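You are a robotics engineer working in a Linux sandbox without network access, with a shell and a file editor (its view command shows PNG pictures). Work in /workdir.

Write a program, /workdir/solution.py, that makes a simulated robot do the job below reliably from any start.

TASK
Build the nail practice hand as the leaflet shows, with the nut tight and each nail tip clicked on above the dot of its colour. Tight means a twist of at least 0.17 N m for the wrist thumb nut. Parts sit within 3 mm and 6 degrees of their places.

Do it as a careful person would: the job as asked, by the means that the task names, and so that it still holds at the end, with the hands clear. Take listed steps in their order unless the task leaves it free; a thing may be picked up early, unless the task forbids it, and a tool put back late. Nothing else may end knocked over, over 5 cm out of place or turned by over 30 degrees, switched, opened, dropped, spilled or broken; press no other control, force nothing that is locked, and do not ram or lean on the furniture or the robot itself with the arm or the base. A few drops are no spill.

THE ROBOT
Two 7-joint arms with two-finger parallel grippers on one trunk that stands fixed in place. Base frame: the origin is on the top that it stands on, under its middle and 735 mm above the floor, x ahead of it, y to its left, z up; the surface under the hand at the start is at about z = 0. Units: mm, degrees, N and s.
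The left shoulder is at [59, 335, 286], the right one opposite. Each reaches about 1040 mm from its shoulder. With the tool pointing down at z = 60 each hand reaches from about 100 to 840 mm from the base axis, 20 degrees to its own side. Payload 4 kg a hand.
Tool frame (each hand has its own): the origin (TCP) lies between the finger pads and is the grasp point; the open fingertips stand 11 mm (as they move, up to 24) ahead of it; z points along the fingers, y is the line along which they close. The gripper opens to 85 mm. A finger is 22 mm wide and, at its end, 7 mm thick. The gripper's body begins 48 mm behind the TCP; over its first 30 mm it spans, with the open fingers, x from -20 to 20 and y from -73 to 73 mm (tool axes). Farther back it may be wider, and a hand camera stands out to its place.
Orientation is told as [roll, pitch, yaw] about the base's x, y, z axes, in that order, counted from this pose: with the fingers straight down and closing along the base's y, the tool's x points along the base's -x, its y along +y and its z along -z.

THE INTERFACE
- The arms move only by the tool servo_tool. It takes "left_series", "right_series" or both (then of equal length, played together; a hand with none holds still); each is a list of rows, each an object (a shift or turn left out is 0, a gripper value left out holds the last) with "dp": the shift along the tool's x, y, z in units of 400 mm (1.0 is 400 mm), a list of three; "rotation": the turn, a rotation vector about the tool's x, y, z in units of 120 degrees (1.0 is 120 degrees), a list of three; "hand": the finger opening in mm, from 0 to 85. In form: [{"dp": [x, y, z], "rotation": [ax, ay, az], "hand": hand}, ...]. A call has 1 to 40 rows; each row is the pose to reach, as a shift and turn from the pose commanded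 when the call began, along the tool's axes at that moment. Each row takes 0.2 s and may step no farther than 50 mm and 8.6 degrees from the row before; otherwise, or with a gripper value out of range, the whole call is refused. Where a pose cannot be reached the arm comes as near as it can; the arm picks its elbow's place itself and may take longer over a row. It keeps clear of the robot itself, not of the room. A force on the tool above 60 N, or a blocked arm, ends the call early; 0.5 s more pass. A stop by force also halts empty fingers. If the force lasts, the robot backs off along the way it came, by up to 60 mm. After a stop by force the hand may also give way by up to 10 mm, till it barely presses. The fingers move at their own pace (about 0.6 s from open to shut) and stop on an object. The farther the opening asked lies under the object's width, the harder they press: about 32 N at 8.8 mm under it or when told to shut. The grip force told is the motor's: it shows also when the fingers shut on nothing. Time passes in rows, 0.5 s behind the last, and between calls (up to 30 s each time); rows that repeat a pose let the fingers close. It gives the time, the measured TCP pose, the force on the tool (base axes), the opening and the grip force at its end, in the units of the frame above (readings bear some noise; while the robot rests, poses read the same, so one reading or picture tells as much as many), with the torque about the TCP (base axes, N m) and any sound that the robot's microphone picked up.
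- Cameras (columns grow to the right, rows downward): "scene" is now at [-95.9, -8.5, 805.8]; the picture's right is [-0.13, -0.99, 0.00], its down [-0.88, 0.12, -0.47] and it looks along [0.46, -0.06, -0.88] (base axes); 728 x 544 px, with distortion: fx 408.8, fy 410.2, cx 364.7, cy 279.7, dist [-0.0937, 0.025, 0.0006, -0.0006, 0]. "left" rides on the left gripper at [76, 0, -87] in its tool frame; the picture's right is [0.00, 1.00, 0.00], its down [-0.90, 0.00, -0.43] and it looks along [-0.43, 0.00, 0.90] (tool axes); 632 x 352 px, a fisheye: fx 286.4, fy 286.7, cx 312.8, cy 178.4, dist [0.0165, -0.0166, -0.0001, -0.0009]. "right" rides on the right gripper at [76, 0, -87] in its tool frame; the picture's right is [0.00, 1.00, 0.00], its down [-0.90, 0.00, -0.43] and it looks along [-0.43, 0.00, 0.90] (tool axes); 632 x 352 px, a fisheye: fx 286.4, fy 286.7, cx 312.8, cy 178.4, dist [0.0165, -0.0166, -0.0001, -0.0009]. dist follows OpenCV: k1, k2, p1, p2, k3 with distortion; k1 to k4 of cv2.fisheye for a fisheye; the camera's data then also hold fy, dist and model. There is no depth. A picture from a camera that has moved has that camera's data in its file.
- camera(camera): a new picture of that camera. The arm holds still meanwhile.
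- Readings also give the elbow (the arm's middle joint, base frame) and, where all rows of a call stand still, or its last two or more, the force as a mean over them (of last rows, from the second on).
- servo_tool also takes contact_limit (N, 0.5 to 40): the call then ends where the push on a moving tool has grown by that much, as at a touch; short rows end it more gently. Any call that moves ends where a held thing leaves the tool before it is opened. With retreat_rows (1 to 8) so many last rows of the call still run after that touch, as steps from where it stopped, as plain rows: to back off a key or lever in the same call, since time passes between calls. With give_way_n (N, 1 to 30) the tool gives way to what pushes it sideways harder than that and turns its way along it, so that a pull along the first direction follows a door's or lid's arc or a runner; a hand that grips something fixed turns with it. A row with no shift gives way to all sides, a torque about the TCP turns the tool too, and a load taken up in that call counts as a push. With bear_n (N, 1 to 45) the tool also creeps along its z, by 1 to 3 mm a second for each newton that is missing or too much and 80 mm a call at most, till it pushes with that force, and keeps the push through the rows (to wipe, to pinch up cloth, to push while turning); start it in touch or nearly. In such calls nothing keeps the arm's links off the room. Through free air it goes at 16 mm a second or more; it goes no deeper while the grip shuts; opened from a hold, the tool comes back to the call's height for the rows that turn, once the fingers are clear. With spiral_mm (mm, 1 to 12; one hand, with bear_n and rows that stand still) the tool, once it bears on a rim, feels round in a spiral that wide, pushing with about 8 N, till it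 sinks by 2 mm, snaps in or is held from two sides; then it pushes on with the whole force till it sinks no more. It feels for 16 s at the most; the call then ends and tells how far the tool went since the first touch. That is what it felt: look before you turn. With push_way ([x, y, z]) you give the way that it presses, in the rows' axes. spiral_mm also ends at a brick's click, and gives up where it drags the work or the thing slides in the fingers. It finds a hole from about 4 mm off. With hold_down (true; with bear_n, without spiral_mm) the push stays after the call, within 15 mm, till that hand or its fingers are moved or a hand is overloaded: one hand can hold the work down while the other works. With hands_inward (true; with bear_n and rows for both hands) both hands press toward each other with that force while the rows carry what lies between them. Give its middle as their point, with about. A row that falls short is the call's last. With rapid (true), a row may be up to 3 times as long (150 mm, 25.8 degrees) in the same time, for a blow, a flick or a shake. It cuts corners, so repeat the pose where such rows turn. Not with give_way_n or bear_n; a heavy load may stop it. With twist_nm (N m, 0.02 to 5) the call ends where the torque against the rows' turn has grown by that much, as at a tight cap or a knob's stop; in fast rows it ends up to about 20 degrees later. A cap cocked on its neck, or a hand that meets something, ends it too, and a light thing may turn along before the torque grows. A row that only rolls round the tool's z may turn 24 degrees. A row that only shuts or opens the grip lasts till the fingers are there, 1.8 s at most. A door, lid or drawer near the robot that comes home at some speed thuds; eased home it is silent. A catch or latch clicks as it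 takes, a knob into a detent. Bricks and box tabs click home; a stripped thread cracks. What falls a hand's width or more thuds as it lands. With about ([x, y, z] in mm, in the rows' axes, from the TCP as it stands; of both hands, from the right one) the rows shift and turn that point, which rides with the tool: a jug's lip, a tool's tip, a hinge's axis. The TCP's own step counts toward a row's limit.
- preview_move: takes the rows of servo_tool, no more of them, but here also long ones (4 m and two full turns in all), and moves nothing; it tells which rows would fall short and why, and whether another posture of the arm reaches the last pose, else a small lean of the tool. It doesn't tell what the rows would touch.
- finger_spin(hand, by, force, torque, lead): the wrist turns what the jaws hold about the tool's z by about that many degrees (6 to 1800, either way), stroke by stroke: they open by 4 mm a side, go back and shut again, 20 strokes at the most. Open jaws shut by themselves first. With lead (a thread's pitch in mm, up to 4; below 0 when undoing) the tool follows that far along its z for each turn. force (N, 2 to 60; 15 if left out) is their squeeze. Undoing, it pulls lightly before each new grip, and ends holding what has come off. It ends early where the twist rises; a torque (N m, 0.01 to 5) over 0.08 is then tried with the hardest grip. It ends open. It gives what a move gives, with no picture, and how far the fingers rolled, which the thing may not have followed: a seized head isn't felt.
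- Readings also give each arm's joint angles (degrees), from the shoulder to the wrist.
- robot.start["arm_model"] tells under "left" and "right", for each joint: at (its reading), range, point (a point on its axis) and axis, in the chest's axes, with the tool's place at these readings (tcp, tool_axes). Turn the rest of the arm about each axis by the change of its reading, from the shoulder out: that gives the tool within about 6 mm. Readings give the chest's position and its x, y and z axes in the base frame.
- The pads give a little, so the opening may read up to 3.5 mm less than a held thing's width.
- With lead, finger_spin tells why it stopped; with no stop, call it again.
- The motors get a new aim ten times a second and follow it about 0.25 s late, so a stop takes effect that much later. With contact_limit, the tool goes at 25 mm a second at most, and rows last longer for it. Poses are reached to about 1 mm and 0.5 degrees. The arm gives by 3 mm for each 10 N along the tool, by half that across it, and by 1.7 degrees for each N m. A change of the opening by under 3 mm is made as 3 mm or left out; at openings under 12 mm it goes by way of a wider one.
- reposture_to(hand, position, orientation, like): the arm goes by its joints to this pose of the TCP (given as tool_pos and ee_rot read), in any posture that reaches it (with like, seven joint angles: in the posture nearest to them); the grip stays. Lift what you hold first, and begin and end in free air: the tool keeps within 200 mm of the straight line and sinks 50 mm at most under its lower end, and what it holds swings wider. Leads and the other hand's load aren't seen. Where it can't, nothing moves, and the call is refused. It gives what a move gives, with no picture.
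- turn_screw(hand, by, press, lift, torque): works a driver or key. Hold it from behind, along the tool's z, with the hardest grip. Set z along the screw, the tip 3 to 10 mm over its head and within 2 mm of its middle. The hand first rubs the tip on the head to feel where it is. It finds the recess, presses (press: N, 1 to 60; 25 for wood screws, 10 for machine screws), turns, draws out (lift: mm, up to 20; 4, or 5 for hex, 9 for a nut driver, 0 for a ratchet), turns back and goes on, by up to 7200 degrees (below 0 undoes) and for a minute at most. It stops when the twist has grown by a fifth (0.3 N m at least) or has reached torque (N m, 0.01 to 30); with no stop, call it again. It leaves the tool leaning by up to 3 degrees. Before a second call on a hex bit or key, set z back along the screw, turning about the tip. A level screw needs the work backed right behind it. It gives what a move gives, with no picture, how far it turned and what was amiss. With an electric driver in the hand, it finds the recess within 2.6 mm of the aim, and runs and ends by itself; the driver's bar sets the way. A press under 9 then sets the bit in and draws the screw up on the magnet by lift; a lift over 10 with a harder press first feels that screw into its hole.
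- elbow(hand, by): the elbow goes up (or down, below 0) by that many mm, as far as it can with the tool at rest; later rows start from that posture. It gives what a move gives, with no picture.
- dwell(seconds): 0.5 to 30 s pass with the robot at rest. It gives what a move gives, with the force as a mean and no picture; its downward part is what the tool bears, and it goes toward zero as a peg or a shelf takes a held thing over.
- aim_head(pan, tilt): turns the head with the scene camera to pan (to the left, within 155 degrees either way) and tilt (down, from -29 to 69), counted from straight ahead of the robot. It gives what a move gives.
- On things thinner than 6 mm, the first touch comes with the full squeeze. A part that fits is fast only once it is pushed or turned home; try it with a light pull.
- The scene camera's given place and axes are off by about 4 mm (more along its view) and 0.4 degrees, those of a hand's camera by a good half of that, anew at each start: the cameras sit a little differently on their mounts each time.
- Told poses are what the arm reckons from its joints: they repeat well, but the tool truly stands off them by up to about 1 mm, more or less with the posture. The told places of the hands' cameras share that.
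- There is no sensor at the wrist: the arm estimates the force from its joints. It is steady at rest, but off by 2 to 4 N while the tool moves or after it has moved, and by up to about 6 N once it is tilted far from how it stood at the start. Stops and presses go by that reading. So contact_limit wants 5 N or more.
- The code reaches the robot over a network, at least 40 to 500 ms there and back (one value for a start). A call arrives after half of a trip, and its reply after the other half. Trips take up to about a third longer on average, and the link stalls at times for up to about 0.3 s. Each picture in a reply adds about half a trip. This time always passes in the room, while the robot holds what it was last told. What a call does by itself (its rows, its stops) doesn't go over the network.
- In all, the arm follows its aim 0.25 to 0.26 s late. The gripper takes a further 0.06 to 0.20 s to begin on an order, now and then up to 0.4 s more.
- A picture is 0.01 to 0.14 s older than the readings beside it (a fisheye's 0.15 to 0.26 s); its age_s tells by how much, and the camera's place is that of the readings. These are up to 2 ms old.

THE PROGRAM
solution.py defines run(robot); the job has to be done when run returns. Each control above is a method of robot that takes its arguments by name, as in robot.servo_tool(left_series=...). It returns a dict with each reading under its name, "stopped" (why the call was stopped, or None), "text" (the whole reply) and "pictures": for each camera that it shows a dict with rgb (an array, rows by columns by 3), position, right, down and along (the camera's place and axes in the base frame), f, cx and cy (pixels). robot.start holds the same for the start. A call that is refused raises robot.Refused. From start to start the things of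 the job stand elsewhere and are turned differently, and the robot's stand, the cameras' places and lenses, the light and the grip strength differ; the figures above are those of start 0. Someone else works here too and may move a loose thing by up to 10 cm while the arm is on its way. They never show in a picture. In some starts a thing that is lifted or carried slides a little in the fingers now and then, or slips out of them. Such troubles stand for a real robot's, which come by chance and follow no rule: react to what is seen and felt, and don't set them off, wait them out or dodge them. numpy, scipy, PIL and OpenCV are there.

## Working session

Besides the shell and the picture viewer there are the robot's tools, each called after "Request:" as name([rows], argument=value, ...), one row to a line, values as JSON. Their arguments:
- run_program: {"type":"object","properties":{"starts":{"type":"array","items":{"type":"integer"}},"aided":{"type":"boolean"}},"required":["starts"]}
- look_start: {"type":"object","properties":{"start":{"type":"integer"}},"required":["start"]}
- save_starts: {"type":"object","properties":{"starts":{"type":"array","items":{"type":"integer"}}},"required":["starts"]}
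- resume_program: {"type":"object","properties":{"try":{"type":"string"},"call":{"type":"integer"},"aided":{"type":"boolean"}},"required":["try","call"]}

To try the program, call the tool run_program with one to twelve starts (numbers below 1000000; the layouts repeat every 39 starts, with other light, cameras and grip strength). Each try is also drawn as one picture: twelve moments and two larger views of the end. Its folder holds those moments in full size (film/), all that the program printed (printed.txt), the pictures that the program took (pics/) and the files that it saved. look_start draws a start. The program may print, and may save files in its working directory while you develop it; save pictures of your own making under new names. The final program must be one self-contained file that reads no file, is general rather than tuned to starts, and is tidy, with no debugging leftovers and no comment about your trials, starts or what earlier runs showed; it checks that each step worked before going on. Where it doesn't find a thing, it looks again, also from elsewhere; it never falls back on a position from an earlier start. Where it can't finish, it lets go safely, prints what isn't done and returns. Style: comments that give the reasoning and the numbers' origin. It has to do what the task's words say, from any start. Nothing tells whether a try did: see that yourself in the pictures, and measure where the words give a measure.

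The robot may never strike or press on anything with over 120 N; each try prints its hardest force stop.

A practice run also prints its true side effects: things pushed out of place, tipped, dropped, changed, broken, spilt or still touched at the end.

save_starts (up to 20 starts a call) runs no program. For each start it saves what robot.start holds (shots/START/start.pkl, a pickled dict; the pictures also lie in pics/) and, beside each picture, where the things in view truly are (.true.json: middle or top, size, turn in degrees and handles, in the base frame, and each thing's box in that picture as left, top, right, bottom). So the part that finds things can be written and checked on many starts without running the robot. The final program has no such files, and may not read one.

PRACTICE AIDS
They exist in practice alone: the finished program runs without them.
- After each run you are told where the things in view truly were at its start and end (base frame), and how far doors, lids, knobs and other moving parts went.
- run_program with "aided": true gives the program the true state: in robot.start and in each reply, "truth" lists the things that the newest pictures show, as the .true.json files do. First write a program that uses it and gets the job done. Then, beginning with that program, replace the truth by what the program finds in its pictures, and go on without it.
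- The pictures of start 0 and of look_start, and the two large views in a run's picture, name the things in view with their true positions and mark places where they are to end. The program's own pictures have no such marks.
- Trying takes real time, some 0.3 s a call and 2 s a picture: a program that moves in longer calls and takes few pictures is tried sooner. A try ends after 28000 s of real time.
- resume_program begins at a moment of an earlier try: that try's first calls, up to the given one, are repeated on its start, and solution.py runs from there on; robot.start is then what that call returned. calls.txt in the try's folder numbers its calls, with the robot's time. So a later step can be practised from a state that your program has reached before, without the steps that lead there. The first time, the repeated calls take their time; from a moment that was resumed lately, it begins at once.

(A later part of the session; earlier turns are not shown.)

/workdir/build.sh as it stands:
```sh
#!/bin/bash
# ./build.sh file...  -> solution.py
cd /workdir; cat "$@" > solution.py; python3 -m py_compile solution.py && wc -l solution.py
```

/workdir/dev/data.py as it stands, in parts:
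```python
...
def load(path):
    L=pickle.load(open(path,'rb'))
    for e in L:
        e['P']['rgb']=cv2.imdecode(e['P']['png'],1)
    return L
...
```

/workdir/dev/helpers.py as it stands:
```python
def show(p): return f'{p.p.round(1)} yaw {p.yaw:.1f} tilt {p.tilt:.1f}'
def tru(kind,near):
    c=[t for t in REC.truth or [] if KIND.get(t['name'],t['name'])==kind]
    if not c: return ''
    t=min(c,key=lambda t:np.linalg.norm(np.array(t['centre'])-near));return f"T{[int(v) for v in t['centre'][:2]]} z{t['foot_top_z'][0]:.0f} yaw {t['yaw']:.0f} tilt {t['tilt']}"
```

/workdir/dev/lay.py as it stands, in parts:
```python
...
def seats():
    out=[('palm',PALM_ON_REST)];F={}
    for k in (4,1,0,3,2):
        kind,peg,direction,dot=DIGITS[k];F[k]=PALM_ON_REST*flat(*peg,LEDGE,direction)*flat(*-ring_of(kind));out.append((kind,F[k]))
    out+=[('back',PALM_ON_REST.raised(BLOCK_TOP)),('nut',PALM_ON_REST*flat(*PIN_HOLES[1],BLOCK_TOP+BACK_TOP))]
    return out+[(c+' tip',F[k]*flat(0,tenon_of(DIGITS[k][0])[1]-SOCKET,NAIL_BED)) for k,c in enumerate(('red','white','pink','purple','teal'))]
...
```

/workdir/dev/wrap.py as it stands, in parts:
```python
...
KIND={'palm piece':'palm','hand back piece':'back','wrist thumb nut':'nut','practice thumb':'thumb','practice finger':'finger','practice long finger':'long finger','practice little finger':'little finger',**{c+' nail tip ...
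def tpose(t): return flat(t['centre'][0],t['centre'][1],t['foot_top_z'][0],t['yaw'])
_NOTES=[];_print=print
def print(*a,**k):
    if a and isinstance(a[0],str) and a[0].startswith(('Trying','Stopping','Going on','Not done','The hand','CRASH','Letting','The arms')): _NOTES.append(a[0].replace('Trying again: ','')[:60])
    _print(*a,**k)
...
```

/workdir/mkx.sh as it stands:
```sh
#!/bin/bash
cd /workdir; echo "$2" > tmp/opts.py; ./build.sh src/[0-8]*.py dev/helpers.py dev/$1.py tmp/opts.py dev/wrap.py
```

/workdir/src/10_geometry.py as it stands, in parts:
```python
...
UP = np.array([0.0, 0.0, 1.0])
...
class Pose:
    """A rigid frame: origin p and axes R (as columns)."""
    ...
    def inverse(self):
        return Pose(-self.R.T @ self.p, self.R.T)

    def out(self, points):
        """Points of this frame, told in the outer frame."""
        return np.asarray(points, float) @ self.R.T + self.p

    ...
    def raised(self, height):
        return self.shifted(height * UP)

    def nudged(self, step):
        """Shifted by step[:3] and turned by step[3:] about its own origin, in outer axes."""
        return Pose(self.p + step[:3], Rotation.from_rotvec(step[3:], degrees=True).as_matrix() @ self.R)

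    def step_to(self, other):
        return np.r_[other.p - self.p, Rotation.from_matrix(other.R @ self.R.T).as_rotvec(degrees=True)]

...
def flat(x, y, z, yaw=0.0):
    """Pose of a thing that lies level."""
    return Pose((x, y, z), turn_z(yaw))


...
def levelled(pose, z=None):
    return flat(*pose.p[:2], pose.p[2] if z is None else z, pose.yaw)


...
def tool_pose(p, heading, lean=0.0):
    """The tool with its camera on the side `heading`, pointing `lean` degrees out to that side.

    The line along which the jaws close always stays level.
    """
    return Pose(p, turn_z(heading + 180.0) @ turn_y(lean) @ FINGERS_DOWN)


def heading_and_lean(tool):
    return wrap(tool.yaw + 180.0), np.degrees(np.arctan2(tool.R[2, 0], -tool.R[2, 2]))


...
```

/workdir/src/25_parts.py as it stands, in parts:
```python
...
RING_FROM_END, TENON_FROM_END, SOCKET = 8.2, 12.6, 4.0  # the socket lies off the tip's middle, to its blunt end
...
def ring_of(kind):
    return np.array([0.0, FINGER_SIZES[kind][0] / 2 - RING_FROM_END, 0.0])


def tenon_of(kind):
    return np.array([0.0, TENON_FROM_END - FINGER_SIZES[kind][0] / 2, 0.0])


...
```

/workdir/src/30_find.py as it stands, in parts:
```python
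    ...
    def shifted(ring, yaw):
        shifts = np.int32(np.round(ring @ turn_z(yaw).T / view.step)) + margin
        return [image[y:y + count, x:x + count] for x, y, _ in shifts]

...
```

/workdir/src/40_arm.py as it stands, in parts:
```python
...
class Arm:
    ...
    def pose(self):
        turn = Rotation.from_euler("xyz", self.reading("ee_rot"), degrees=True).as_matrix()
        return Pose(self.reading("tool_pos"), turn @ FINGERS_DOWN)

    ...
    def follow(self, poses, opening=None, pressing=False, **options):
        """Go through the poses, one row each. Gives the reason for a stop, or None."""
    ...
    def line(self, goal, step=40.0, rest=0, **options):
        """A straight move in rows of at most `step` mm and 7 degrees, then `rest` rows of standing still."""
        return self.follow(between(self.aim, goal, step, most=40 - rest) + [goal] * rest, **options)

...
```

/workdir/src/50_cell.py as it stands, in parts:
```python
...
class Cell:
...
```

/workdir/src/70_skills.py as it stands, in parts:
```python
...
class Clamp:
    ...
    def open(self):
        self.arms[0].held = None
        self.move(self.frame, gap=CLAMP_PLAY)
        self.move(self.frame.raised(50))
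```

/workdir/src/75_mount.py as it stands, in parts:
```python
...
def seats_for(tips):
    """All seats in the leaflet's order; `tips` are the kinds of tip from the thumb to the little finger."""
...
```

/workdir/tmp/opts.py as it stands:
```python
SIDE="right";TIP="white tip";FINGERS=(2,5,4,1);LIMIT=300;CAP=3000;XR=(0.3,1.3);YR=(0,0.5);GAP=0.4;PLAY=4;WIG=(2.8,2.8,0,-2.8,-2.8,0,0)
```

Request:
resume_program(try="031_start5", call=476, aided=true)

```text
start 5: the program ran to its end; ended at 1165 s after 31 calls; force stops 0; side effects: nh tip1 is still touched; picture: runs/042_start5/film.png
truly, at the start (base frame, mm): practice hand rest middle [292.0, 207.0, 31.0], turned -84.0 degrees; palm piece middle [422.0, 454.0, 16.0], turned -86.0 degrees; practice thumb middle [394.0, -144.0, 12.0], turned -89.0 degrees; practice finger middle [393.0, 21.0, 12.0], turned 93.0 degrees; practice long finger middle [409.0, -95.0, 12.0], turned -89.0 degrees; practice finger middle [403.0, -193.0, 12.0], turned -89.0 degrees; practice little finger middle [395.0, -46.0, 12.0], turned -89.0 degrees; hand back piece middle [367.0, 599.0, 10.0], turned 75.0 degrees; red nail tip middle [175.0, -241.0, 4.0], turned 41.0 degrees; white nail tip middle [273.0, -186.0, 8.0], turned 13.0 degrees; pink nail tip middle [312.0, -7.0, 8.0], turned -144.0 degrees; purple nail tip middle [306.0, -96.0, 8.0], turned -89.0 degrees; teal nail tip middle [315.0, -164.0, 8.0], turned 172.0 degrees; wrist thumb nut middle [247.0, 557.0, 7.0], turned 157.0 degrees; finger parts tray middle [376.0, -95.0, 5.0], turned -89.0 degrees; practice hand leaflet middle [647.0, 175.0, 133.0], turned -91.0 degrees
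truly, at the end (base frame, mm): practice hand rest middle [292.0, 207.0, 31.0], turned -84.0 degrees; palm piece middle [337.0, 223.0, 26.0], turned -85.0 degrees; practice thumb middle [329.0, 161.0, 34.0], turned -27.0 degrees; practice finger middle [255.0, 238.0, 34.0], turned -92.0 degrees; practice long finger middle [248.0, 205.0, 34.0], turned -78.0 degrees; practice finger middle [264.0, 177.0, 34.0], turned -63.0 degrees; practice little finger middle [268.0, 268.0, 34.0], turned -110.0 degrees; hand back piece middle [337.0, 223.0, 44.0], turned -83.0 degrees; red nail tip middle [316.0, 137.0, 41.0], turned -28.0 degrees; white nail tip middle [235.0, 151.0, 38.0], turned -47.0 degrees; pink nail tip middle [312.0, -7.0, 8.0], turned -144.0 degrees; purple nail tip middle [306.0, -96.0, 8.0], turned -89.0 degrees; teal nail tip middle [315.0, -164.0, 8.0], turned 172.0 degrees; wrist thumb nut middle [370.0, 231.0, 57.0], turned 71.0 degrees; finger parts tray middle [376.0, -95.0, 5.0], turned -89.0 degrees; palm parts tray middle [386.0, 518.0, 5.0], turned -86.0 degrees
                                                                                                                                                                                                                                                                                                                                                                                                                                                                                                                                                                                                                                                                                                                                                                                                                                                                                                                                                                                                                                                                                                                                                                                                                                                                                                                                              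                                                                                                                                                                                                                                                                                                                                                                                                                                                                                                                                                                                                                                                                                                                                                                                                                                                                                                                                                                                                                                                                                                                                                                                           .
4 trials, sunk 3, bad 0
calls 32 real 108 cpu 1 t 1164.9
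```

```bash
cd /workdir; cut -c1-220 runs/042_start5/printed.txt | grep -v '^\. ' | head -30
```

```text
2 [ 0.6 -0.4] top-2.9 | at0.2 | open 18.3 z38 t0 y0 | wig z38 t0 y-4 | shut 14.3 z38 t0 y-4 | up z43 t0 y-4  
2 [1.3 0.5] top-2.7 | at0.7 | open 18.3 z37 t5 y22 | wig z38 t0 y11 | shut 13.9 z38 t0 y5 | up z42 t0 y5  
2 [-1.3  0.2] top-2.4 | at0.5 | open 18.3 z38 t0 y6 | wig z38 t0 y3 | shut 13.9 z38 t0 y2 | up z42 t0 y2  
2 [1.1 0.3] top-2.2 | at1.1 | open 18.0 z39 t5 y1 | wig z29 t47 y13 | shut 0.0 z29 t47 y6 | up z28 t53 y16  
4 trials, sunk 3, bad 0
calls 32 real 108 cpu 1 t 1164.9
```

```bash
cd /workdir; cat > dev/x7.py <<'EOF'

def run(robot):
    cell=Cell(robot);arm=cell.arms[SIDE=='right'];seats=seats_for(['red tip','white tip','pink tip','purple tip','teal tip'])
    T=lambda name:[t for t in REC.truth if KIND.get(t['name'],t['name'])==name]
    rest=levelled(tpose(T('practice hand rest')[0]),0);rng=np.random.default_rng();res=[];t0=_tm.time()
    z0=arm.pose.p[2];hows=[str(h) for h in rng.permutation(HOWS)];dead=Counter()
    def finger(k): return tpose(min(T(seats[k].kind),key=lambda t:np.linalg.norm(np.array(t['centre'][:2])-(rest*seats[k].pose).p[:2])))
    lost=lambda:cell.snaps or arm.opening<12 or _tm.time()-t0>LIMIT or not hows
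    for k in FINGERS:
        kind=seats[k].kind
        def aim():
            want=finger(k)*flat(0,tenon_of(kind)[1]-SOCKET,0);tip=tpose(T(TIP)[0])
            g=levelled(want,0)*levelled(tip,0).inverse()*arm.pose
            return tool_pose((*g.p[:2],z0),heading_and_lean(g)[0],0)
        arm.line(arm.pose.raised(14));arm.line(aim().raised(14),rest=1);arm.line(aim(),rest=1)
        n=0;f00=finger(k)
        while not lost():
            if n%12==0:
                arm.line(levelled(arm.aim,z0) if 0 else arm.aim.raised(z0-arm.aim.p[2]),rest=1);arm.line(aim(),rest=2)
                tool=aim();f0=finger(k);miss=tool.shifted(5*f0.R[:,1])
                arm.follow([miss,miss,miss.raised(-2),miss.raised(-4)]+[miss.raised(-5)]*3,pressing=True);top=arm.pose.p[2]
                tool=tool.raised(top-z0);pivot=Pose((*f0.out(tenon_of(kind))[:2],38.5),f0.R)
            n+=1;how=hows[len(res)%len(hows)];e=dict(turn=(0,0,0),zs=(3.5,3.5,1.4,-.8,-3,-3),y=0,x=(.3,1.3));e.update(ENTER[how])
            off=np.array([rng.choice([-1,1])*rng.uniform(*e['x']),rng.normal(e['y'],.4),0]);turn=np.array(e['turn'],float)*(1,rng.choice([-1,1]),rng.choice([-1,1]))+(0,0,rng.normal(0,.7))
            at=lambda z,s=1:pivot*flat(0,0,0).nudged(np.r_[off+z*UP,s*turn])*pivot.inverse()*tool
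            rows=[arm.aim.raised(6)]+[at(z) if np.isscalar(z) else at(*z) for z in e['zs']]
            arm.follow(rows,pressing=True,rapid=True);f1=finger(k);tip=T(TIP)[0]
            ring=f00.R.T@(f1.out(ring_of(kind))-f00.out(ring_of(kind)));bad=bool(np.linalg.norm(ring[:2])>3)
            d=rows[-1].step_to(arm.pose);sunk=d[2]+(e['zs'][-1] if np.isscalar(e['zs'][-1]) else e['zs'][-1][0])
            res.append((how,sunk<-.9,bad))
            print('E',k,how,*[f'{v:.2f}' for v in (*off[:2],*turn,sunk,*ring[:2],*(f0.R.T@d[:3])[:2],tip['tilt'],arm.opening)],'BAD'*int(bad),'SNAP'*cell.snaps)
            if bad:
                dead[how]+=1
                if dead[how]>=MOST: hows.remove(how)
                break
        if lost(): break
    _NOTES.append(str({h:(sum(r[0]==h for r in res),int(sum(r[0]==h and r[1] for r in res)),sum(r[0]==h and r[2] for r in res)) for h in HOWS})+'SNAP'*cell.snaps)
ENTER={'now':{},'fast':dict(zs=(3.5,14,14,-2.5,-2.5)),'yaw4':dict(turn=(0,0,4)),'yaw7':dict(turn=(0,0,7),x=(0,.8)),
 'p-6':dict(turn=(-6,0,0)),'p+6':dict(turn=(6,0,0)),'y+':dict(y=1.0),'y-':dict(y=-1.0)}
EOF
./mkx.sh x7 'SIDE="right";TIP="white tip";FINGERS=(2,5,4,1);LIMIT=900;CAP=3000;MOST=2;HOWS=["fast","yaw4","now"]'
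```

```text
2804 solution.py
```

Request:
resume_program(try="031_start5", call=476, aided=true)

```text
start 5: the program ran to its end; ended at 1185 s after 41 calls; force stops 0; side effects: nh tip1 is still touched; picture: runs/043_start5/film.png
truly, at the start (base frame, mm): practice hand rest middle [292.0, 207.0, 31.0], turned -84.0 degrees; palm piece middle [422.0, 454.0, 16.0], turned -86.0 degrees; practice thumb middle [394.0, -144.0, 12.0], turned -89.0 degrees; practice finger middle [393.0, 21.0, 12.0], turned 93.0 degrees; practice long finger middle [409.0, -95.0, 12.0], turned -89.0 degrees; practice finger middle [403.0, -193.0, 12.0], turned -89.0 degrees; practice little finger middle [395.0, -46.0, 12.0], turned -89.0 degrees; hand back piece middle [367.0, 599.0, 10.0], turned 75.0 degrees; red nail tip middle [175.0, -241.0, 4.0], turned 41.0 degrees; white nail tip middle [273.0, -186.0, 8.0], turned 13.0 degrees; pink nail tip middle [312.0, -7.0, 8.0], turned -144.0 degrees; purple nail tip middle [306.0, -96.0, 8.0], turned -89.0 degrees; teal nail tip middle [315.0, -164.0, 8.0], turned 172.0 degrees; wrist thumb nut middle [247.0, 557.0, 7.0], turned 157.0 degrees; finger parts tray middle [376.0, -95.0, 5.0], turned -89.0 degrees; practice hand leaflet middle [647.0, 175.0, 133.0], turned -91.0 degrees
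truly, at the end (base frame, mm): practice hand rest middle [292.0, 207.0, 31.0], turned -84.0 degrees; palm piece middle [337.0, 223.0, 26.0], turned -85.0 degrees; practice thumb middle [329.0, 161.0, 34.0], turned -28.0 degrees; practice finger middle [255.0, 237.0, 34.0], turned -91.0 degrees; practice long finger middle [249.0, 206.0, 35.0], turned -74.0 degrees; practice finger middle [265.0, 171.0, 34.0], turned -73.0 degrees; practice little finger middle [269.0, 268.0, 34.0], turned -110.0 degrees; hand back piece middle [337.0, 223.0, 44.0], turned -83.0 degrees; red nail tip middle [316.0, 137.0, 41.0], turned -28.0 degrees; white nail tip middle [219.0, 238.0, 41.0], turned -94.0 degrees; pink nail tip middle [312.0, -7.0, 8.0], turned -144.0 degrees; purple nail tip middle [306.0, -96.0, 8.0], turned -89.0 degrees; teal nail tip middle [315.0, -164.0, 8.0], turned 172.0 degrees; wrist thumb nut middle [370.0, 231.0, 57.0], turned 71.0 degrees; palm parts tray middle [386.0, 518.0, 5.0], turned -86.0 degrees; finger parts tray middle [376.0, -95.0, 5.0], turned -89.0 degrees
                                                                                                                                                                                                                                                                                                                                                                                                                                                                                                                                                                                                                                                                                                                                                                                                                                                                                                                                                                                                                                                                                                                                                                                                                                                                                                                                              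                                                                                                                                                                                                                                                                                                                                                                                                                                                                                                                                                                                                                                                                                                                                                                                                                                                                                                                                                                                                                                                                                                                                                      .
{'fast': (7, 7, 0), 'yaw4': (6, 5, 2), 'now': (7, 5, 0)}SNAP
calls 42 real 160 cpu 1 t 1185.2
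```

```bash
cd /workdir; grep '^E' runs/043_start5/printed.txt
```

```text
E 2 now 0.81 0.11 0.00 0.00 1.35 -1.90 0.00 0.00 -0.62 0.28 0.00 13.90  
E 2 yaw4 -1.06 0.12 0.00 0.00 -4.33 -1.80 12.29 -1.25 -0.57 -0.08 0.00 13.90 BAD 
E 5 fast -0.56 0.30 0.00 0.00 -0.26 -1.90 0.00 0.00 0.16 -0.61 0.00 13.90  
E 5 now 1.30 0.16 0.00 0.00 -1.60 -1.90 0.22 -0.21 -0.43 -0.43 0.00 13.90  
E 5 yaw4 -0.65 -0.16 0.00 0.00 3.19 -0.30 0.22 -0.21 -0.41 -0.12 0.00 13.90  
E 5 fast -0.56 -0.28 0.00 0.00 0.80 -1.90 0.00 0.00 0.06 -0.42 1.00 13.90  
E 5 now 0.60 -0.17 0.00 0.00 -0.32 -1.90 0.00 0.00 -0.51 -0.25 1.00 13.90  
E 5 yaw4 -0.58 -0.12 0.00 0.00 4.98 -1.90 0.00 0.00 0.05 -0.38 0.00 13.90  
E 5 fast -0.71 -0.22 0.00 0.00 -0.28 -2.00 0.00 0.00 0.07 -0.75 1.00 13.90  
E 5 now 0.52 -0.48 0.00 0.00 -0.13 -2.00 0.00 0.00 -0.57 -0.11 1.00 13.90  
E 5 yaw4 0.46 -0.11 0.00 0.00 -3.55 -2.10 0.00 0.00 -0.65 -0.45 0.00 13.90  
E 5 fast -0.73 -0.03 0.00 0.00 0.63 -1.90 0.00 0.00 -0.04 -0.51 0.00 13.90  
E 5 now -1.27 0.37 0.00 0.00 -0.41 -0.90 0.00 0.00 -0.53 -0.08 0.00 13.90  
E 5 yaw4 -0.38 -0.47 0.00 0.00 -4.97 -1.70 0.00 0.00 -0.07 -0.44 0.00 13.90  
E 5 fast 0.34 0.02 0.00 0.00 0.64 -1.80 0.98 -0.21 0.05 -0.40 1.00 13.90  
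E 5 now -1.08 0.26 0.00 0.00 -0.65 -0.80 0.22 -0.21 0.25 0.24 1.00 13.90  
E 5 yaw4 0.77 -0.16 0.00 0.00 4.51 -1.80 -5.53 1.23 0.04 0.59 0.00 13.90 BAD 
E 4 fast -0.76 -0.86 0.00 0.00 0.16 -2.00 0.67 -1.00 0.05 -0.44 1.00 13.90  
E 4 now -1.17 -0.20 0.00 0.00 -0.95 -1.70 0.63 -0.01 0.25 -0.01 1.00 13.90  
E 4 fast 1.27 0.16 0.00 0.00 -1.53 -3.10 0.36 0.03 0.54 -0.48 1.00 13.90  SNAP
```

```bash
cd /workdir/dev; export OMP_NUM_THREADS=1 OPENBLAS_NUM_THREADS=1; timeout 550 python3 entry.py '031*' '036*' '037*' | cut -c1-200 | head -30; python3 - <<'EOF'
import pickle,numpy as np
from collections import Counter
o=pickle.load(open('/workdir/tmp/entry.pkl','rb'))
print(sorted(Counter(round(x['dyaw']) for x in o).items()))
EOF
```

```text
323 Counter({np.float64(1.5): 136, np.float64(2.5): 129, np.float64(3.5): 39, np.float64(0.5): 18, np.float64(-0.5): 1})
037_start62 899 2 ring [12.4 -0.4] ten [ 0.5 -0.4] mis [-0.1  0. ] 3 z 1.5 tip [0. 0.] dF [ 1.6 -1.1  1.8] dT [ 0.7  0.5 -6.8] 7.4
031_start5 477 2 ring [12.3 -0.5] ten [-0.8 -0.5] mis [-0.4 -1.2] -2 z 1.5 tip [-0.9  0.5] dF [-1.4 -0.8  2.6] dT [-0.1  0.5 -5.2] 7.0
037_start54 794 2 ring [-5.  -1.9] ten [ 2.2 -1.9] mis [ 0.7 -2.3] 0 z 1.5 tip [0. 0.] dF [3.3 1.4 2.5] dT [ 0.5 -0.1 -4.6] 6.5
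036_start53 629 1 ring [4.7 1.8] ten [0.9 1.8] mis [-0.1 -1.2] 0 z 0.5 tip [0.4 2.2] dF [1.5 1.5 4.7] dT [ 0.5  2.1 -5.1] 7.0
037_start46 527 1 ring [4.2 1.4] ten [1.4 1.4] mis [-0.2 -1.5] -1 z 1.5 tip [0.4 1.3] dF [2.8 0.7 6.5] dT [ 0.6  1.7 -4.2] 5.9
037_start60 496 4 ring [-4.   0.9] ten [-0.4  0.9] mis [ 0.4 -2. ] -1 z 1.5 tip [-1.1  1.9] dF [-0.   2.7  6.1] dT [-0.6  1.9 -5.9] 7.0
036_start41 496 3 ring [-1.2 -1.4] ten [ 0.6 -1.4] mis [ 1.5 -1.4] 0 z 0.5 tip [-0.8 -0.6] dF [-0.3  2.7  4.9] dT [-0.3 -0.8 -4.5] 7.1
037_start42 654 1 ring [-1.1 -1.3] ten [-0.1 -1.3] mis [-0.1 -1.2] 2 z 1.5 tip [ 0.4 -0.9] dF [ 0.3 -0.4  2.8] dT [ 0.6 -0.6 -5.3] 6.2
037_start50 620 4 ring [1.6 0.2] ten [0.4 0.2] mis [-0.2  0.3] -1 z 1.5 tip [-1.  -0.2] dF [ 1.  -1.1  3.2] dT [-0.5  0.2 -5.2] 6.7
037_start44 432 3 ring [-0.9 -1.4] ten [-0.  -1.4] mis [ 0.3 -1.3] 0 z 1.5 tip [0. 0.] dF [-0.2 -1.3  7. ] dT [ 0.3  0.5 -6. ] 6.9
031_start1 404 2 ring [0.8 1.3] ten [-1.6  1.3] mis [1.5 1.1] -4 z 2.5 tip [-0.9  0.4] dF [ 1.  -1.   4.5] dT [-0.5  0.2 -3.9] 6.9
036_start52 639 1 ring [-1.4 -0.5] ten [-0.4 -0.5] mis [-0.3 -1.6] 1 z 1.5 tip [0.9 0.5] dF [-1.2 -0.7  3.8] dT [ 0.4  0.8 -5.1] 7.1
037_start48 893 1 ring [-0.6 -1.3] ten [-0.6 -1.3] mis [ 0.1 -1.8] 1 z 1.5 tip [0. 0.] dF [-1.9 -1.7  2.9] dT [-0.5  0.4 -4.6] 6.1
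037_start54 1020 1 ring [-1.4  0.1] ten [-1.4  0.1] mis [-0.3  4.8] -1 z 3.5 tip [0. 0.] dF [1.4 0.1 3. ] dT [-0.1  0.3 -3.6] 5.8
031_start15 548 2 ring [-1.1 -0.9] ten [-1.1 -0.9] mis [ 0.2 -1.3] 1 z 0.5 tip [-0.1 -1. ] dF [-0.8 -0.1  2.5] dT [-0.6 -0.1 -7.2] 8.8
036_start47 452 2 ring [ 0.6 -1.3] ten [ 0.6 -1.3] mis [-0.1 -1.7] 1 z 1.5 tip [0. 0.] dF [-1.7 -1.2  3.4] dT [ 0.2  0.5 -5.3] 7.1
0 0.6 33 1 unsunk 0
0.6 1.1 54 0 unsunk 2
1.1 1.6 39 3 unsunk 4
1.6 2.1 16 1 unsunk 6
2.1 3 10 1 unsunk 18
3 9 3 0 unsunk 138
[-0.1 -0.7] [0.6 0.9]
[(-4, 4), (-3, 6), (-2, 23), (-1, 76), (0, 120), (1, 61), (2, 19), (3, 3), (178, 8), (179, 3)]
```

```bash
cd /workdir; python3 - <<'EOF'
s=open('dev/x7.py').read();s=s[:s.index("ENTER={")]+'''FAST=(3.5,14,14,-2.0,-2.0)
ENTER={'now':{},'fast':dict(zs=FAST),'yaw4':dict(turn=(0,0,4)),'fastyaw4':dict(turn=(0,0,4),zs=FAST),
 'p-6':dict(turn=(-6,0,0)),'p+6':dict(turn=(6,0,0)),'y+':dict(y=1.4,x=(0,.8)),'y-':dict(y=-1.4,x=(0,.8)),'mid':dict(x=(0,.5))}
'''
open('dev/x7.py','w').write(s)
EOF
./mkx.sh x7 'SIDE="right";TIP="white tip";FINGERS=(2,5,4,1);LIMIT=1200;CAP=3000;MOST=2;HOWS=["fastyaw4","y-","y+"]'
```

```text
2805 solution.py
```

Request:
resume_program(try="031_start5", call=476, aided=true)

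```text
start 5: the program ran to its end; ended at 1466 s after 185 calls; force stops 0; side effects: nh finger1 is still touched; nh tip1 is still touched; picture: runs/044_start5/film.png
truly, at the start (base frame, mm): practice hand rest middle [292.0, 207.0, 31.0], turned -84.0 degrees; palm piece middle [422.0, 454.0, 16.0], turned -86.0 degrees; practice thumb middle [394.0, -144.0, 12.0], turned -89.0 degrees; practice finger middle [393.0, 21.0, 12.0], turned 93.0 degrees; practice long finger middle [409.0, -95.0, 12.0], turned -89.0 degrees; practice finger middle [403.0, -193.0, 12.0], turned -89.0 degrees; practice little finger middle [395.0, -46.0, 12.0], turned -89.0 degrees; hand back piece middle [367.0, 599.0, 10.0], turned 75.0 degrees; red nail tip middle [175.0, -241.0, 4.0], turned 41.0 degrees; white nail tip middle [273.0, -186.0, 8.0], turned 13.0 degrees; pink nail tip middle [312.0, -7.0, 8.0], turned -144.0 degrees; purple nail tip middle [306.0, -96.0, 8.0], turned -89.0 degrees; teal nail tip middle [315.0, -164.0, 8.0], turned 172.0 degrees; wrist thumb nut middle [247.0, 557.0, 7.0], turned 157.0 degrees; finger parts tray middle [376.0, -95.0, 5.0], turned -89.0 degrees; practice hand leaflet middle [647.0, 175.0, 133.0], turned -91.0 degrees
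truly, at the end (base frame, mm): practice hand rest middle [294.0, 203.0, 31.0], turned -83.0 degrees; palm piece middle [339.0, 221.0, 26.0], turned -84.0 degrees; practice thumb middle [332.0, 159.0, 34.0], turned -24.0 degrees; practice finger middle [256.0, 232.0, 34.0], turned -90.0 degrees; practice long finger middle [253.0, 196.0, 35.0], turned -80.0 degrees; practice finger middle [256.0, 166.0, 34.0], turned -59.0 degrees; practice little finger middle [269.0, 264.0, 34.0], turned -109.0 degrees; hand back piece middle [339.0, 220.0, 44.0], turned -82.0 degrees; red nail tip middle [320.0, 134.0, 41.0], turned -25.0 degrees; white nail tip middle [220.0, 233.0, 44.0], turned -94.0 degrees; pink nail tip middle [312.0, -7.0, 8.0], turned -144.0 degrees; purple nail tip middle [306.0, -96.0, 8.0], turned -89.0 degrees; teal nail tip middle [315.0, -164.0, 8.0], turned 172.0 degrees; wrist thumb nut middle [371.0, 229.0, 57.0], turned 73.0 degrees; palm parts tray middle [386.0, 518.0, 5.0], turned -86.0 degrees; finger parts tray middle [376.0, -95.0, 5.0], turned -89.0 degrees
                                                                                                                                                                                                                                                                                                                                                                                                                                                                                                                                                                                                                                                                                                                                                                                                                                                                                                                                                                                                                                                                                                                                                                                                                                                                                                                                              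                                                                                                                                                                                                                                                                                                                                                                                                                                                                                                                                                                                                                                                                                                                                                                                                                                                                                                                                                                                                                                                                                                                                                   .
{'fastyaw4': (66, 47, 0), 'y-': (6, 6, 2), 'y+': (65, 54, 0)}
calls 186 real 1204 cpu 2 t 1465.7
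```

```bash
cd /workdir; grep '^E' runs/044_start5/printed.txt | cut -c3- | tail -40
```

```text
4 y+ 0.75 1.88 0.00 0.00 -0.35 -1.20 2.04 1.16 -0.36 -0.53 4.00 13.90  
4 fastyaw4 0.90 0.02 0.00 0.00 4.09 -1.00 2.09 0.16 0.22 0.43 4.00 13.90  
4 y+ 0.54 1.78 0.00 0.00 0.60 -0.90 1.04 1.11 -0.34 -0.63 3.00 13.90  
4 fastyaw4 0.93 -0.17 0.00 0.00 3.56 -1.50 2.04 1.16 -0.50 -0.20 3.00 13.90  
4 y+ -0.74 1.19 0.00 0.00 2.13 -1.00 1.67 1.13 -0.09 0.45 3.00 13.90  
4 fastyaw4 -0.86 0.60 0.00 0.00 3.77 -1.40 1.04 1.11 -0.10 -0.67 3.00 13.90  
4 y+ 0.43 1.33 0.00 0.00 -1.62 -1.60 2.04 1.16 -1.10 -1.36 3.00 13.90  
4 fastyaw4 -1.28 0.15 0.00 0.00 -4.34 -0.80 2.04 1.16 -0.30 -0.35 3.00 13.90  
4 y+ 0.17 1.42 0.00 0.00 1.38 -1.10 2.04 1.16 -0.53 -0.07 3.00 13.90  
4 fastyaw4 0.57 0.77 0.00 0.00 -4.61 -0.60 2.04 1.16 -1.05 0.12 3.00 13.90  
4 y+ 0.08 1.22 0.00 0.00 0.29 -1.00 2.04 1.16 -0.38 0.03 3.00 13.90  
4 fastyaw4 0.49 0.15 0.00 0.00 4.55 -1.50 2.04 1.16 -0.12 -0.52 3.00 13.90  
4 y+ -0.16 0.56 0.00 0.00 -0.19 -1.50 2.09 0.16 -0.16 0.30 2.00 13.90  
4 fastyaw4 1.00 0.21 0.00 0.00 -2.85 -0.40 2.09 0.16 -0.82 -0.63 2.00 13.90  
4 y+ 0.68 1.56 0.00 0.00 -0.72 -0.90 2.04 1.16 -0.81 -0.30 2.00 13.90  
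4 fastyaw4 -0.79 0.20 0.00 0.00 4.67 -0.30 1.67 1.13 0.03 -0.11 2.00 13.90  
4 y+ 0.65 1.99 0.00 0.00 -1.04 -0.60 2.04 1.16 -0.43 -0.44 2.00 13.90  
4 fastyaw4 0.87 0.43 0.00 0.00 -4.13 -0.10 2.04 1.16 -0.98 -0.39 2.00 13.90  
4 y+ 0.30 1.23 0.00 0.00 0.88 -1.30 1.04 1.11 -0.64 -0.98 2.00 13.90  
4 fastyaw4 0.30 -0.14 0.00 0.00 4.67 -0.60 1.04 1.11 -0.16 -0.17 2.00 13.90  
4 y+ -0.29 1.45 0.00 0.00 0.86 -1.20 1.04 1.11 -0.24 -1.20 1.00 13.90  
4 fastyaw4 -1.30 -0.35 0.00 0.00 3.75 -0.60 1.67 1.13 0.37 0.03 1.00 13.90  
4 y+ -0.47 1.39 0.00 0.00 -0.51 -1.00 1.67 1.13 -0.47 -0.75 1.00 13.90  
4 fastyaw4 -1.16 0.83 0.00 0.00 -3.74 -0.80 2.31 1.15 -0.81 -0.39 2.00 13.90  
4 y+ 0.06 1.86 0.00 0.00 0.66 -0.50 2.04 1.16 -0.01 0.09 1.00 13.90  
4 fastyaw4 0.80 -0.67 0.00 0.00 3.85 -0.90 1.41 1.12 -0.12 -0.15 1.00 13.90  
4 y+ 0.23 1.52 0.00 0.00 -0.48 -0.60 2.09 0.16 -0.27 -0.17 1.00 13.90  
4 fastyaw4 -0.47 -0.03 0.00 0.00 -3.56 -0.70 2.67 1.19 -0.49 -0.03 1.00 13.90  
4 y+ 0.02 1.41 0.00 0.00 -0.92 -1.00 2.04 1.16 -0.39 -0.37 1.00 13.90  
4 fastyaw4 1.28 0.27 0.00 0.00 3.88 -0.80 1.41 1.12 -0.19 0.21 1.00 13.90  
4 y+ 0.68 1.08 0.00 0.00 1.05 -1.20 2.04 1.16 -0.20 -0.12 1.00 13.90  
4 fastyaw4 1.03 -0.35 0.00 0.00 -3.77 -0.10 2.04 1.16 -0.91 0.19 1.00 13.90  
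4 y+ -0.73 1.57 0.00 0.00 -0.08 -1.00 1.67 1.13 0.23 -0.22 1.00 13.90  
4 fastyaw4 -0.83 -0.18 0.00 0.00 4.27 -0.50 1.67 1.13 0.15 0.26 2.00 13.90  
4 y+ 0.70 1.18 0.00 0.00 -1.26 -0.90 2.04 1.16 -0.89 0.07 2.00 13.90  
4 fastyaw4 -0.34 0.44 0.00 0.00 -3.89 -0.80 2.67 1.19 -0.34 0.40 2.00 13.90  
4 y+ 0.05 1.16 0.00 0.00 -0.25 -1.30 2.04 1.16 -0.07 0.09 2.00 13.90  
4 fastyaw4 -0.61 0.07 0.00 0.00 -5.01 -0.50 2.67 1.19 -0.56 0.07 2.00 13.90  
4 y+ 0.10 1.33 0.00 0.00 -0.12 -1.20 2.04 1.16 0.09 -0.28 2.00 13.90  
4 fastyaw4 0.46 0.23 0.00 0.00 -4.49 -0.80 2.04 1.16 -0.79 0.12 1.00 13.90  
```

```bash
cd /workdir; grep '^E' runs/044_start5/printed.txt | cut -c3- | awk '{print NR,$1,$2,$3,$4,$7,"z"$8,"ring",$9,$10,"d",$11,$12,"t"$13,$15}' | head -60 | sed 's/\.00//g'
```

```text
1 2 y- 0.27 -1.19 0.82 z-1.90 ring -0.47 -0.88 d -0.33 0.02 t0 
2 2 fastyaw4 0.38 0.50 -4.10 z-1.60 ring -0.63 -0.01 d -0.12 0.12 t0 
3 2 y+ -0.64 1.52 0.98 z-1.80 ring -0.88 0.47 d -0.17 -0.48 t0 
4 2 y- 0.42 -1.80 0.16 z-1.90 ring -8.19 -7.33 d -0.38 -3.27 t5 BAD
5 5 fastyaw4 0.32 -0.10 -4.91 z-2.20 ring 0.21 0.98 d 0.05 0.32 t4 
6 5 y+ -0.39 1.02 -0.35 z-2.20 ring 0.21 0.98 d -0.02 -0.41 t4 
7 5 y- 0.57 -1.34 0.52 z-2.30 ring 0 0 d -0.34 0.18 t3 
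8 5 fastyaw4 0.74 0.01 2.70 z-2.30 ring -0.76 -0.01 d 0.06 0.15 t3 
9 5 y+ -0.56 1.28 0.28 z-1.90 ring 0 0 d -0.58 0.72 t3 
10 5 y- -0.37 -1.34 -0.01 z-2.80 ring 0.76 -0.01 d 0.04 0.40 t1 
11 5 fastyaw4 -1.22 0.14 4.75 z-2.40 ring 0.76 -0.01 d -0.16 -0.02 t1 
12 5 y+ 0.50 1.55 -0.62 z-2.80 ring 0.21 0.98 d 0.36 -0.29 t0 
13 5 y- -0.08 -0.77 -0.97 z-2.80 ring 0 0 d 0.09 -0.04 t0 
14 5 fastyaw4 0.38 0.28 3.59 z-2.10 ring 0 0 d 0.05 0.16 t1 
15 5 y+ 0.39 1.37 0.38 z-2.80 ring 0.21 0.98 d 0.10 -0.34 t0 
16 5 y- -0.46 -0.92 0.24 z-2.50 ring 3.89 1.51 d 1.11 1.71 t3 BAD
17 4 fastyaw4 -0.92 -0.42 2.74 z-1.90 ring 0 0 d 0.11 -0.04 t3 
18 4 y+ -0.69 2.05 0.22 z-0.40 ring 0 0 d 0.07 -0.08 t3 
19 4 fastyaw4 -0.96 0.38 -3.98 z-1.30 ring 0 0 d 0.15 -0.11 t3 
20 4 y+ -0.64 1.90 0.24 z-1.70 ring 0 0 d 0.09 -1.33 t3 
21 4 fastyaw4 -0.99 -0.51 -3.92 z-1.70 ring 1 0.05 d 0.81 0.12 t3 
22 4 y+ -0.28 0.76 -0.88 z-1.90 ring 0.36 0.05 d 0.36 -0.56 t2 
23 4 fastyaw4 -0.58 0.23 4.34 z-1.50 ring 1 0.05 d 0.23 -0.07 t2 
24 4 y+ 0.23 1.43 -0.37 z-1.80 ring 0.36 0.05 d -0.17 -1.02 t2 
25 4 fastyaw4 -0.85 0.15 4.89 z-1.40 ring 1 0.05 d 0.60 -0.09 t2 
26 4 y+ 0.54 1.04 0.38 z-1.90 ring 0.36 0.05 d 0.03 -0.71 t2 
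27 4 fastyaw4 -0.33 -0.48 4.51 z-1.40 ring 0.42 -0.95 d 0.43 -0.34 t2 
28 4 y+ -0.43 0.99 -1.77 z-0.50 ring 0.42 -0.95 d -0.52 -0.13 t3 
29 4 fastyaw4 -0.95 -0.28 3.63 z-1.40 ring 1.36 0.10 d 0.64 -0.04 t2 
30 4 y+ -0.33 1.68 0.24 z-2 ring 1.36 0.10 d -0.17 -0.35 t1 
31 4 fastyaw4 -0.53 -0.15 3.81 z-2 ring 1.36 0.10 d 0.22 -0.07 t1 
32 4 y+ -0.70 0.93 0.67 z-1.90 ring 1.36 0.10 d 0.01 -0.29 t1 
33 4 fastyaw4 -0.75 0.70 3.47 z-1.80 ring 0.73 0.08 d 0.13 -0.23 t2 
34 4 y+ -0.72 1.13 0.32 z-2 ring 1.36 0.10 d 0.13 -0.49 t2 
35 4 fastyaw4 -1.05 0.16 -3.69 z-1.80 ring 1.36 0.10 d 0.61 -0.06 t2 
36 4 y+ -0.36 1.52 -0.49 z-2 ring 1.36 0.10 d -0.02 -0.58 t1 
37 4 fastyaw4 -0.51 -0.33 3.43 z-1.70 ring 1.36 0.10 d 0.21 -0.20 t2 
38 4 y+ 0.01 1.51 -1.13 z-0.20 ring 2.36 0.15 d -0.70 0.31 t1 
39 4 fastyaw4 -1.17 0.46 4.22 z-1.30 ring 1.36 0.10 d 0.74 0.32 t2 
40 4 y+ 0.43 0.85 -0.28 z-2.10 ring 0.73 0.08 d -0.02 -0 t1 
41 4 fastyaw4 1.24 -0.46 3.34 z-2.10 ring 1.09 0.11 d -0.33 0.12 t1 
42 4 y+ -0.77 0.91 0.76 z-2.10 ring 1.73 0.13 d 0.08 -0.27 t1 
43 4 fastyaw4 -0.73 0.15 3.69 z-1.90 ring 1.73 0.13 d 0.14 -0.41 t1 
44 4 y+ -0.08 1.32 0.05 z-2.10 ring 1.67 1.13 d -0.31 -0.48 t1 
45 4 fastyaw4 0.34 0.38 -3.65 z-1.80 ring 1.73 0.13 d 0.09 0.17 t1 
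46 4 y+ 0.03 1.43 0.15 z-2.10 ring 1.67 1.13 d -0.02 -0.78 t1 
47 4 fastyaw4 -0.36 0.34 3.47 z-2 ring 1.73 0.13 d 0.27 -0.29 t1 
48 4 y+ -0.65 1.72 1.70 z-2 ring 1.67 1.13 d -0.05 -0.78 t1 
49 4 fastyaw4 -1.29 0.17 -4.26 z-1.90 ring 2.31 1.15 d 0.13 0.35 t1 
50 4 y+ 0.71 1.92 -0.60 z-1.90 ring 1.67 1.13 d -0.50 -0.88 t1 
51 4 fastyaw4 1.10 0.09 -3.43 z-1.80 ring 2.09 0.16 d 0.15 -0.43 t1 
52 4 y+ 0.60 1.98 -0.17 z-2.10 ring 1.67 1.13 d -0.28 -1.03 t1 
53 4 fastyaw4 1.20 -0.29 -2.94 z-1.70 ring 2.09 0.16 d -0.07 -0.36 t1 
54 4 y+ 0.10 1.17 -0.21 z-1.80 ring 1.04 1.11 d -0 -0.22 t1 
55 4 fastyaw4 0.71 -0.43 -4.05 z-1.70 ring 2.09 0.16 d 0.03 -0.31 t1 
56 4 y+ 0.19 1.77 -0.04 z-0.40 ring 1.09 0.11 d -0.29 0.08 t1 
57 4 fastyaw4 -0.58 -0.55 -4.54 z-1.70 ring 1.73 0.13 d 0.32 -0.09 t1 
58 4 y+ 0.56 1.24 0.50 z-1.90 ring 1.04 1.11 d -0.16 -0.09 t1 
59 4 fastyaw4 -0.80 -0.16 -4.50 z-1.80 ring 1.73 0.13 d 0.44 0.42 t1 
60 4 y+ -0.43 1.20 -0.86 z-1.90 ring 1.67 1.13 d -0.56 -0.34 t1 
```

```bash
cd /workdir; cat >> dev/x7.py <<'EOF'
ENTER.update({'fasty-':dict(y=-1.3,x=(0,.8),zs=FAST),'yaw4y+':dict(y=.9,turn=(0,0,4)),'fasty+':dict(y=.8,x=(0,1.2),zs=FAST),'nowy+':dict(y=.8,x=(0,1.2))})
EOF
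cat > dev/xl.sh <<'EOF'
#!/bin/bash
grep '^E' /workdir/runs/$1*/printed.txt | cut -c3- | awk '{print NR,$1,$2,$3,$4,$7,"z"$8,"ring",$9,$10,"d",$11,$12,"t"$13,$15}' | sed 's/\.00//g' | grep -B1 -E 'BAD|SNAP'
EOF
chmod +x dev/xl.sh; ./mkx.sh x7 'SIDE="right";TIP="white tip";FINGERS=(2,5,4,1);LIMIT=900;CAP=3000;MOST=2;HOWS=["fastyaw4","fasty-","yaw4y+"]'
```

```text
2806 solution.py
```

Request:
resume_program(try="031_start5", call=476, aided=true)

```text
start 5: the program ran to its end; ended at 1529 s after 219 calls; force stops 0; side effects: nh tip1 is still touched; nh finger2 is still touched; picture: runs/045_start5/film.png
truly, at the start (base frame, mm): practice hand rest middle [292.0, 207.0, 31.0], turned -84.0 degrees; palm piece middle [422.0, 454.0, 16.0], turned -86.0 degrees; practice thumb middle [394.0, -144.0, 12.0], turned -89.0 degrees; practice finger middle [393.0, 21.0, 12.0], turned 93.0 degrees; practice long finger middle [409.0, -95.0, 12.0], turned -89.0 degrees; practice finger middle [403.0, -193.0, 12.0], turned -89.0 degrees; practice little finger middle [395.0, -46.0, 12.0], turned -89.0 degrees; hand back piece middle [367.0, 599.0, 10.0], turned 75.0 degrees; red nail tip middle [175.0, -241.0, 4.0], turned 41.0 degrees; white nail tip middle [273.0, -186.0, 8.0], turned 13.0 degrees; pink nail tip middle [312.0, -7.0, 8.0], turned -144.0 degrees; purple nail tip middle [306.0, -96.0, 8.0], turned -89.0 degrees; teal nail tip middle [315.0, -164.0, 8.0], turned 172.0 degrees; wrist thumb nut middle [247.0, 557.0, 7.0], turned 157.0 degrees; finger parts tray middle [376.0, -95.0, 5.0], turned -89.0 degrees; practice hand leaflet middle [647.0, 175.0, 133.0], turned -91.0 degrees
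truly, at the end (base frame, mm): practice hand rest middle [291.0, 206.0, 31.0], turned -84.0 degrees; palm piece middle [337.0, 223.0, 26.0], turned -85.0 degrees; practice thumb middle [328.0, 161.0, 34.0], turned -27.0 degrees; practice finger middle [254.0, 237.0, 34.0], turned -92.0 degrees; practice long finger middle [247.0, 204.0, 34.0], turned -78.0 degrees; practice finger middle [263.0, 175.0, 34.0], turned -62.0 degrees; practice little finger middle [268.0, 267.0, 34.0], turned -109.0 degrees; hand back piece middle [337.0, 222.0, 44.0], turned -83.0 degrees; red nail tip middle [316.0, 137.0, 41.0], turned -28.0 degrees; white nail tip middle [205.0, 194.0, 43.0], turned -73.0 degrees; pink nail tip middle [312.0, -7.0, 8.0], turned -144.0 degrees; purple nail tip middle [306.0, -96.0, 8.0], turned -89.0 degrees; teal nail tip middle [315.0, -164.0, 8.0], turned 172.0 degrees; wrist thumb nut middle [369.0, 231.0, 57.0], turned 71.0 degrees; finger parts tray middle [376.0, -95.0, 5.0], turned -89.0 degrees; palm parts tray middle [386.0, 518.0, 5.0], turned -86.0 degrees
                                                                                                                                                                                                                                                                                                                                                                                                                                                                                                                                                                                                                                                                                                                                                                                                                                                                                                                                                                                                                                                                                                                                                                                                                                                                                                                                              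                                                                                                                                                                                                                                                                                                                                                                                                                                                                                                                                                                                                                                                                                                                                                                                                                                                                                                                                                                                                                                                                                                                                          .
{'fastyaw4': (56, 50, 0), 'fasty-': (56, 55, 1), 'yaw4y+': (56, 40, 0)}
calls 220 real 904 cpu 2 t 1529.3
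```

```bash
cd /workdir; dev/xl.sh 045
```

```text
4 2 yaw4y+ 0.32 0.85 -3.96 z-2 ring 0 0 d -0.41 -0.04 t2 
5 2 fasty- 0.08 -1.18 0.76 z-1.70 ring -4.30 0.85 d 0.03 1.61 t3 BAD
```

```bash
cd /workdir; for r in 043 044 045; do grep '^E' runs/$r*/printed.txt | awk '{printf "%d%s",$14,($16=="BAD"?"!":"")} END{print ""}'; done; grep '^E' runs/045*/printed.txt | awk '{print $3,$4,$5,$8,"z"$9,"d",$12,$13}' | sed -n '20,50p' | column -c 200
```

```text
00!000110110000110!111
0005!443331100103!3333322222232111222121211111111111111111111112111111111111111111111111110110001044433333333332222222211121111111112222221
02223!22444744888101010101010776776666877777888877777777777777777777777777777776776666101010101010101010101010999999999999999999101010109999999999999999999799910101010101010101077776677777766677766665bash: column: command not found
```

```bash
cd /workdir; python3 - <<'EOF'
s=open('dev/x7.py').read()
s=s.replace("""            if n%12==0:
""","""            if T(TIP)[0]['tilt']>=2 and n and n-levelled_at>0:
                arm.line(arm.aim.raised(z0-arm.aim.p[2]),rest=1);arm.line(aim(),rest=2);t=aim().shifted(.4*finger(k).R[:,1])
                arm.follow([t,t.raised(-3),t.raised(-6),t.raised(-6.5),t.raised(-6.5)],pressing=True)
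                if T(TIP)[0]['foot_top_z'][0]<38.5:
                    t=t.raised(-4.6);arm.follow([t]*2,pressing=True);arm.follow([t]*2,opening=18,pressing=True);arm.follow([t]*2,opening=0,pressing=True)
                print('L',T(TIP)[0]['tilt'],T(TIP)[0]['foot_top_z'],arm.opening);n=0
                f1=finger(k)
                if np.linalg.norm((f1.out(ring_of(kind))-f00.out(ring_of(kind)))[:2])>3: print('E level BAD');break
            if n%12==0:
""").replace("n=0;f00=finger(k)","n=0;levelled_at=0;f00=finger(k)").replace("n+=1;how=","tilt0=T(TIP)[0]['tilt'];n+=1;how=").replace("res.append((how,sunk<-.9,bad))","res.append((how,sunk<-.9 and tilt0<2,bad))")
open('dev/x7.py','w').write(s)
EOF
./mkx.sh x7 'SIDE="right";TIP="white tip";FINGERS=(2,5,4,1);LIMIT=1200;CAP=3000;MOST=2;HOWS=["fastyaw4","fasty-","yaw4y+","nowy+"]'
```

```text
2814 solution.py
```

Request:
resume_program(try="031_start5", call=476, aided=true)

```text
start 5: the program ran to its end; ended at 1509 s after 230 calls; force stops 0; side effects: nh tip1 is still touched; picture: runs/046_start5/film.png
truly, at the start (base frame, mm): practice hand rest middle [292.0, 207.0, 31.0], turned -84.0 degrees; palm piece middle [422.0, 454.0, 16.0], turned -86.0 degrees; practice thumb middle [394.0, -144.0, 12.0], turned -89.0 degrees; practice finger middle [393.0, 21.0, 12.0], turned 93.0 degrees; practice long finger middle [409.0, -95.0, 12.0], turned -89.0 degrees; practice finger middle [403.0, -193.0, 12.0], turned -89.0 degrees; practice little finger middle [395.0, -46.0, 12.0], turned -89.0 degrees; hand back piece middle [367.0, 599.0, 10.0], turned 75.0 degrees; red nail tip middle [175.0, -241.0, 4.0], turned 41.0 degrees; white nail tip middle [273.0, -186.0, 8.0], turned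 13.0 degrees; pink nail tip middle [312.0, -7.0, 8.0], turned -144.0 degrees; purple nail tip middle [306.0, -96.0, 8.0], turned -89.0 degrees; teal nail tip middle [315.0, -164.0, 8.0], turned 172.0 degrees; wrist thumb nut middle [247.0, 557.0, 7.0], turned 157.0 degrees; finger parts tray middle [376.0, -95.0, 5.0], turned -89.0 degrees; practice hand leaflet middle [647.0, 175.0, 133.0], turned -91.0 degrees
truly, at the end (base frame, mm): practice hand rest middle [294.0, 208.0, 31.0], turned -84.0 degrees; palm piece middle [339.0, 224.0, 26.0], turned -85.0 degrees; practice thumb middle [330.0, 162.0, 34.0], turned -28.0 degrees; practice finger middle [256.0, 238.0, 34.0], turned -93.0 degrees; practice long finger middle [249.0, 206.0, 34.0], turned -77.0 degrees; practice finger middle [260.0, 178.0, 35.0], turned -57.0 degrees; practice little finger middle [270.0, 268.0, 34.0], turned -110.0 degrees; hand back piece middle [339.0, 223.0, 44.0], turned -83.0 degrees; red nail tip middle [317.0, 138.0, 41.0], turned -29.0 degrees; white nail tip middle [209.0, 198.0, 43.0], turned -82.0 degrees; pink nail tip middle [312.0, -7.0, 8.0], turned -144.0 degrees; purple nail tip middle [306.0, -96.0, 8.0], turned -89.0 degrees; teal nail tip middle [315.0, -164.0, 8.0], turned 172.0 degrees; wrist thumb nut middle [372.0, 232.0, 57.0], turned 71.0 degrees; finger parts tray middle [376.0, -95.0, 5.0], turned -89.0 degrees; palm parts tray middle [386.0, 518.0, 5.0], turned -86.0 degrees
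                                                                                                                                                                                                                                                                                                                                                                                                                                                                                                                                                                                                                                                                                                                                                                                                                                                                                                                                                                                                                                                                                                                                                                                                                                                                                                                                                                                                                                                                                                                                                                                                                                                                                                                                                                                                                                                                                                                                                                                                                                                                                                                                                                                                                                                                                                                                                                                                                                                                 .
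{'fastyaw4': (27, 19, 0), 'fasty-': (27, 24, 0), 'yaw4y+': (27, 13, 0), 'nowy+': (26, 20, 0)}
calls 231 real 1204 cpu 2 t 1508.8
```

```bash
cd /workdir; dev/xl.sh 046; grep '^E' runs/046*/printed.txt | awk '{printf "%d%s",$14,($16=="BAD"?"!":"")} END{print ""}'; grep -c '^L' runs/046*/printed.txt
```

```text
7 2 yaw4y+ 1.11 0.89 4.40 z-0.60 ring -0.25 0.46 d -0.74 0.30 t2 
8 level BAD    z ring   d   t 
340021201111212311111111111111111111110011111110000011111111111113112211111113111111010000111111111111111110
11
```

```bash
cd /workdir; ./mkx.sh x7 'SIDE="right";TIP="white tip";FINGERS=(2,1);LIMIT=700;CAP=3000;MOST=2;HOWS=["fasty+"]'
```

```text
2814 solution.py
```

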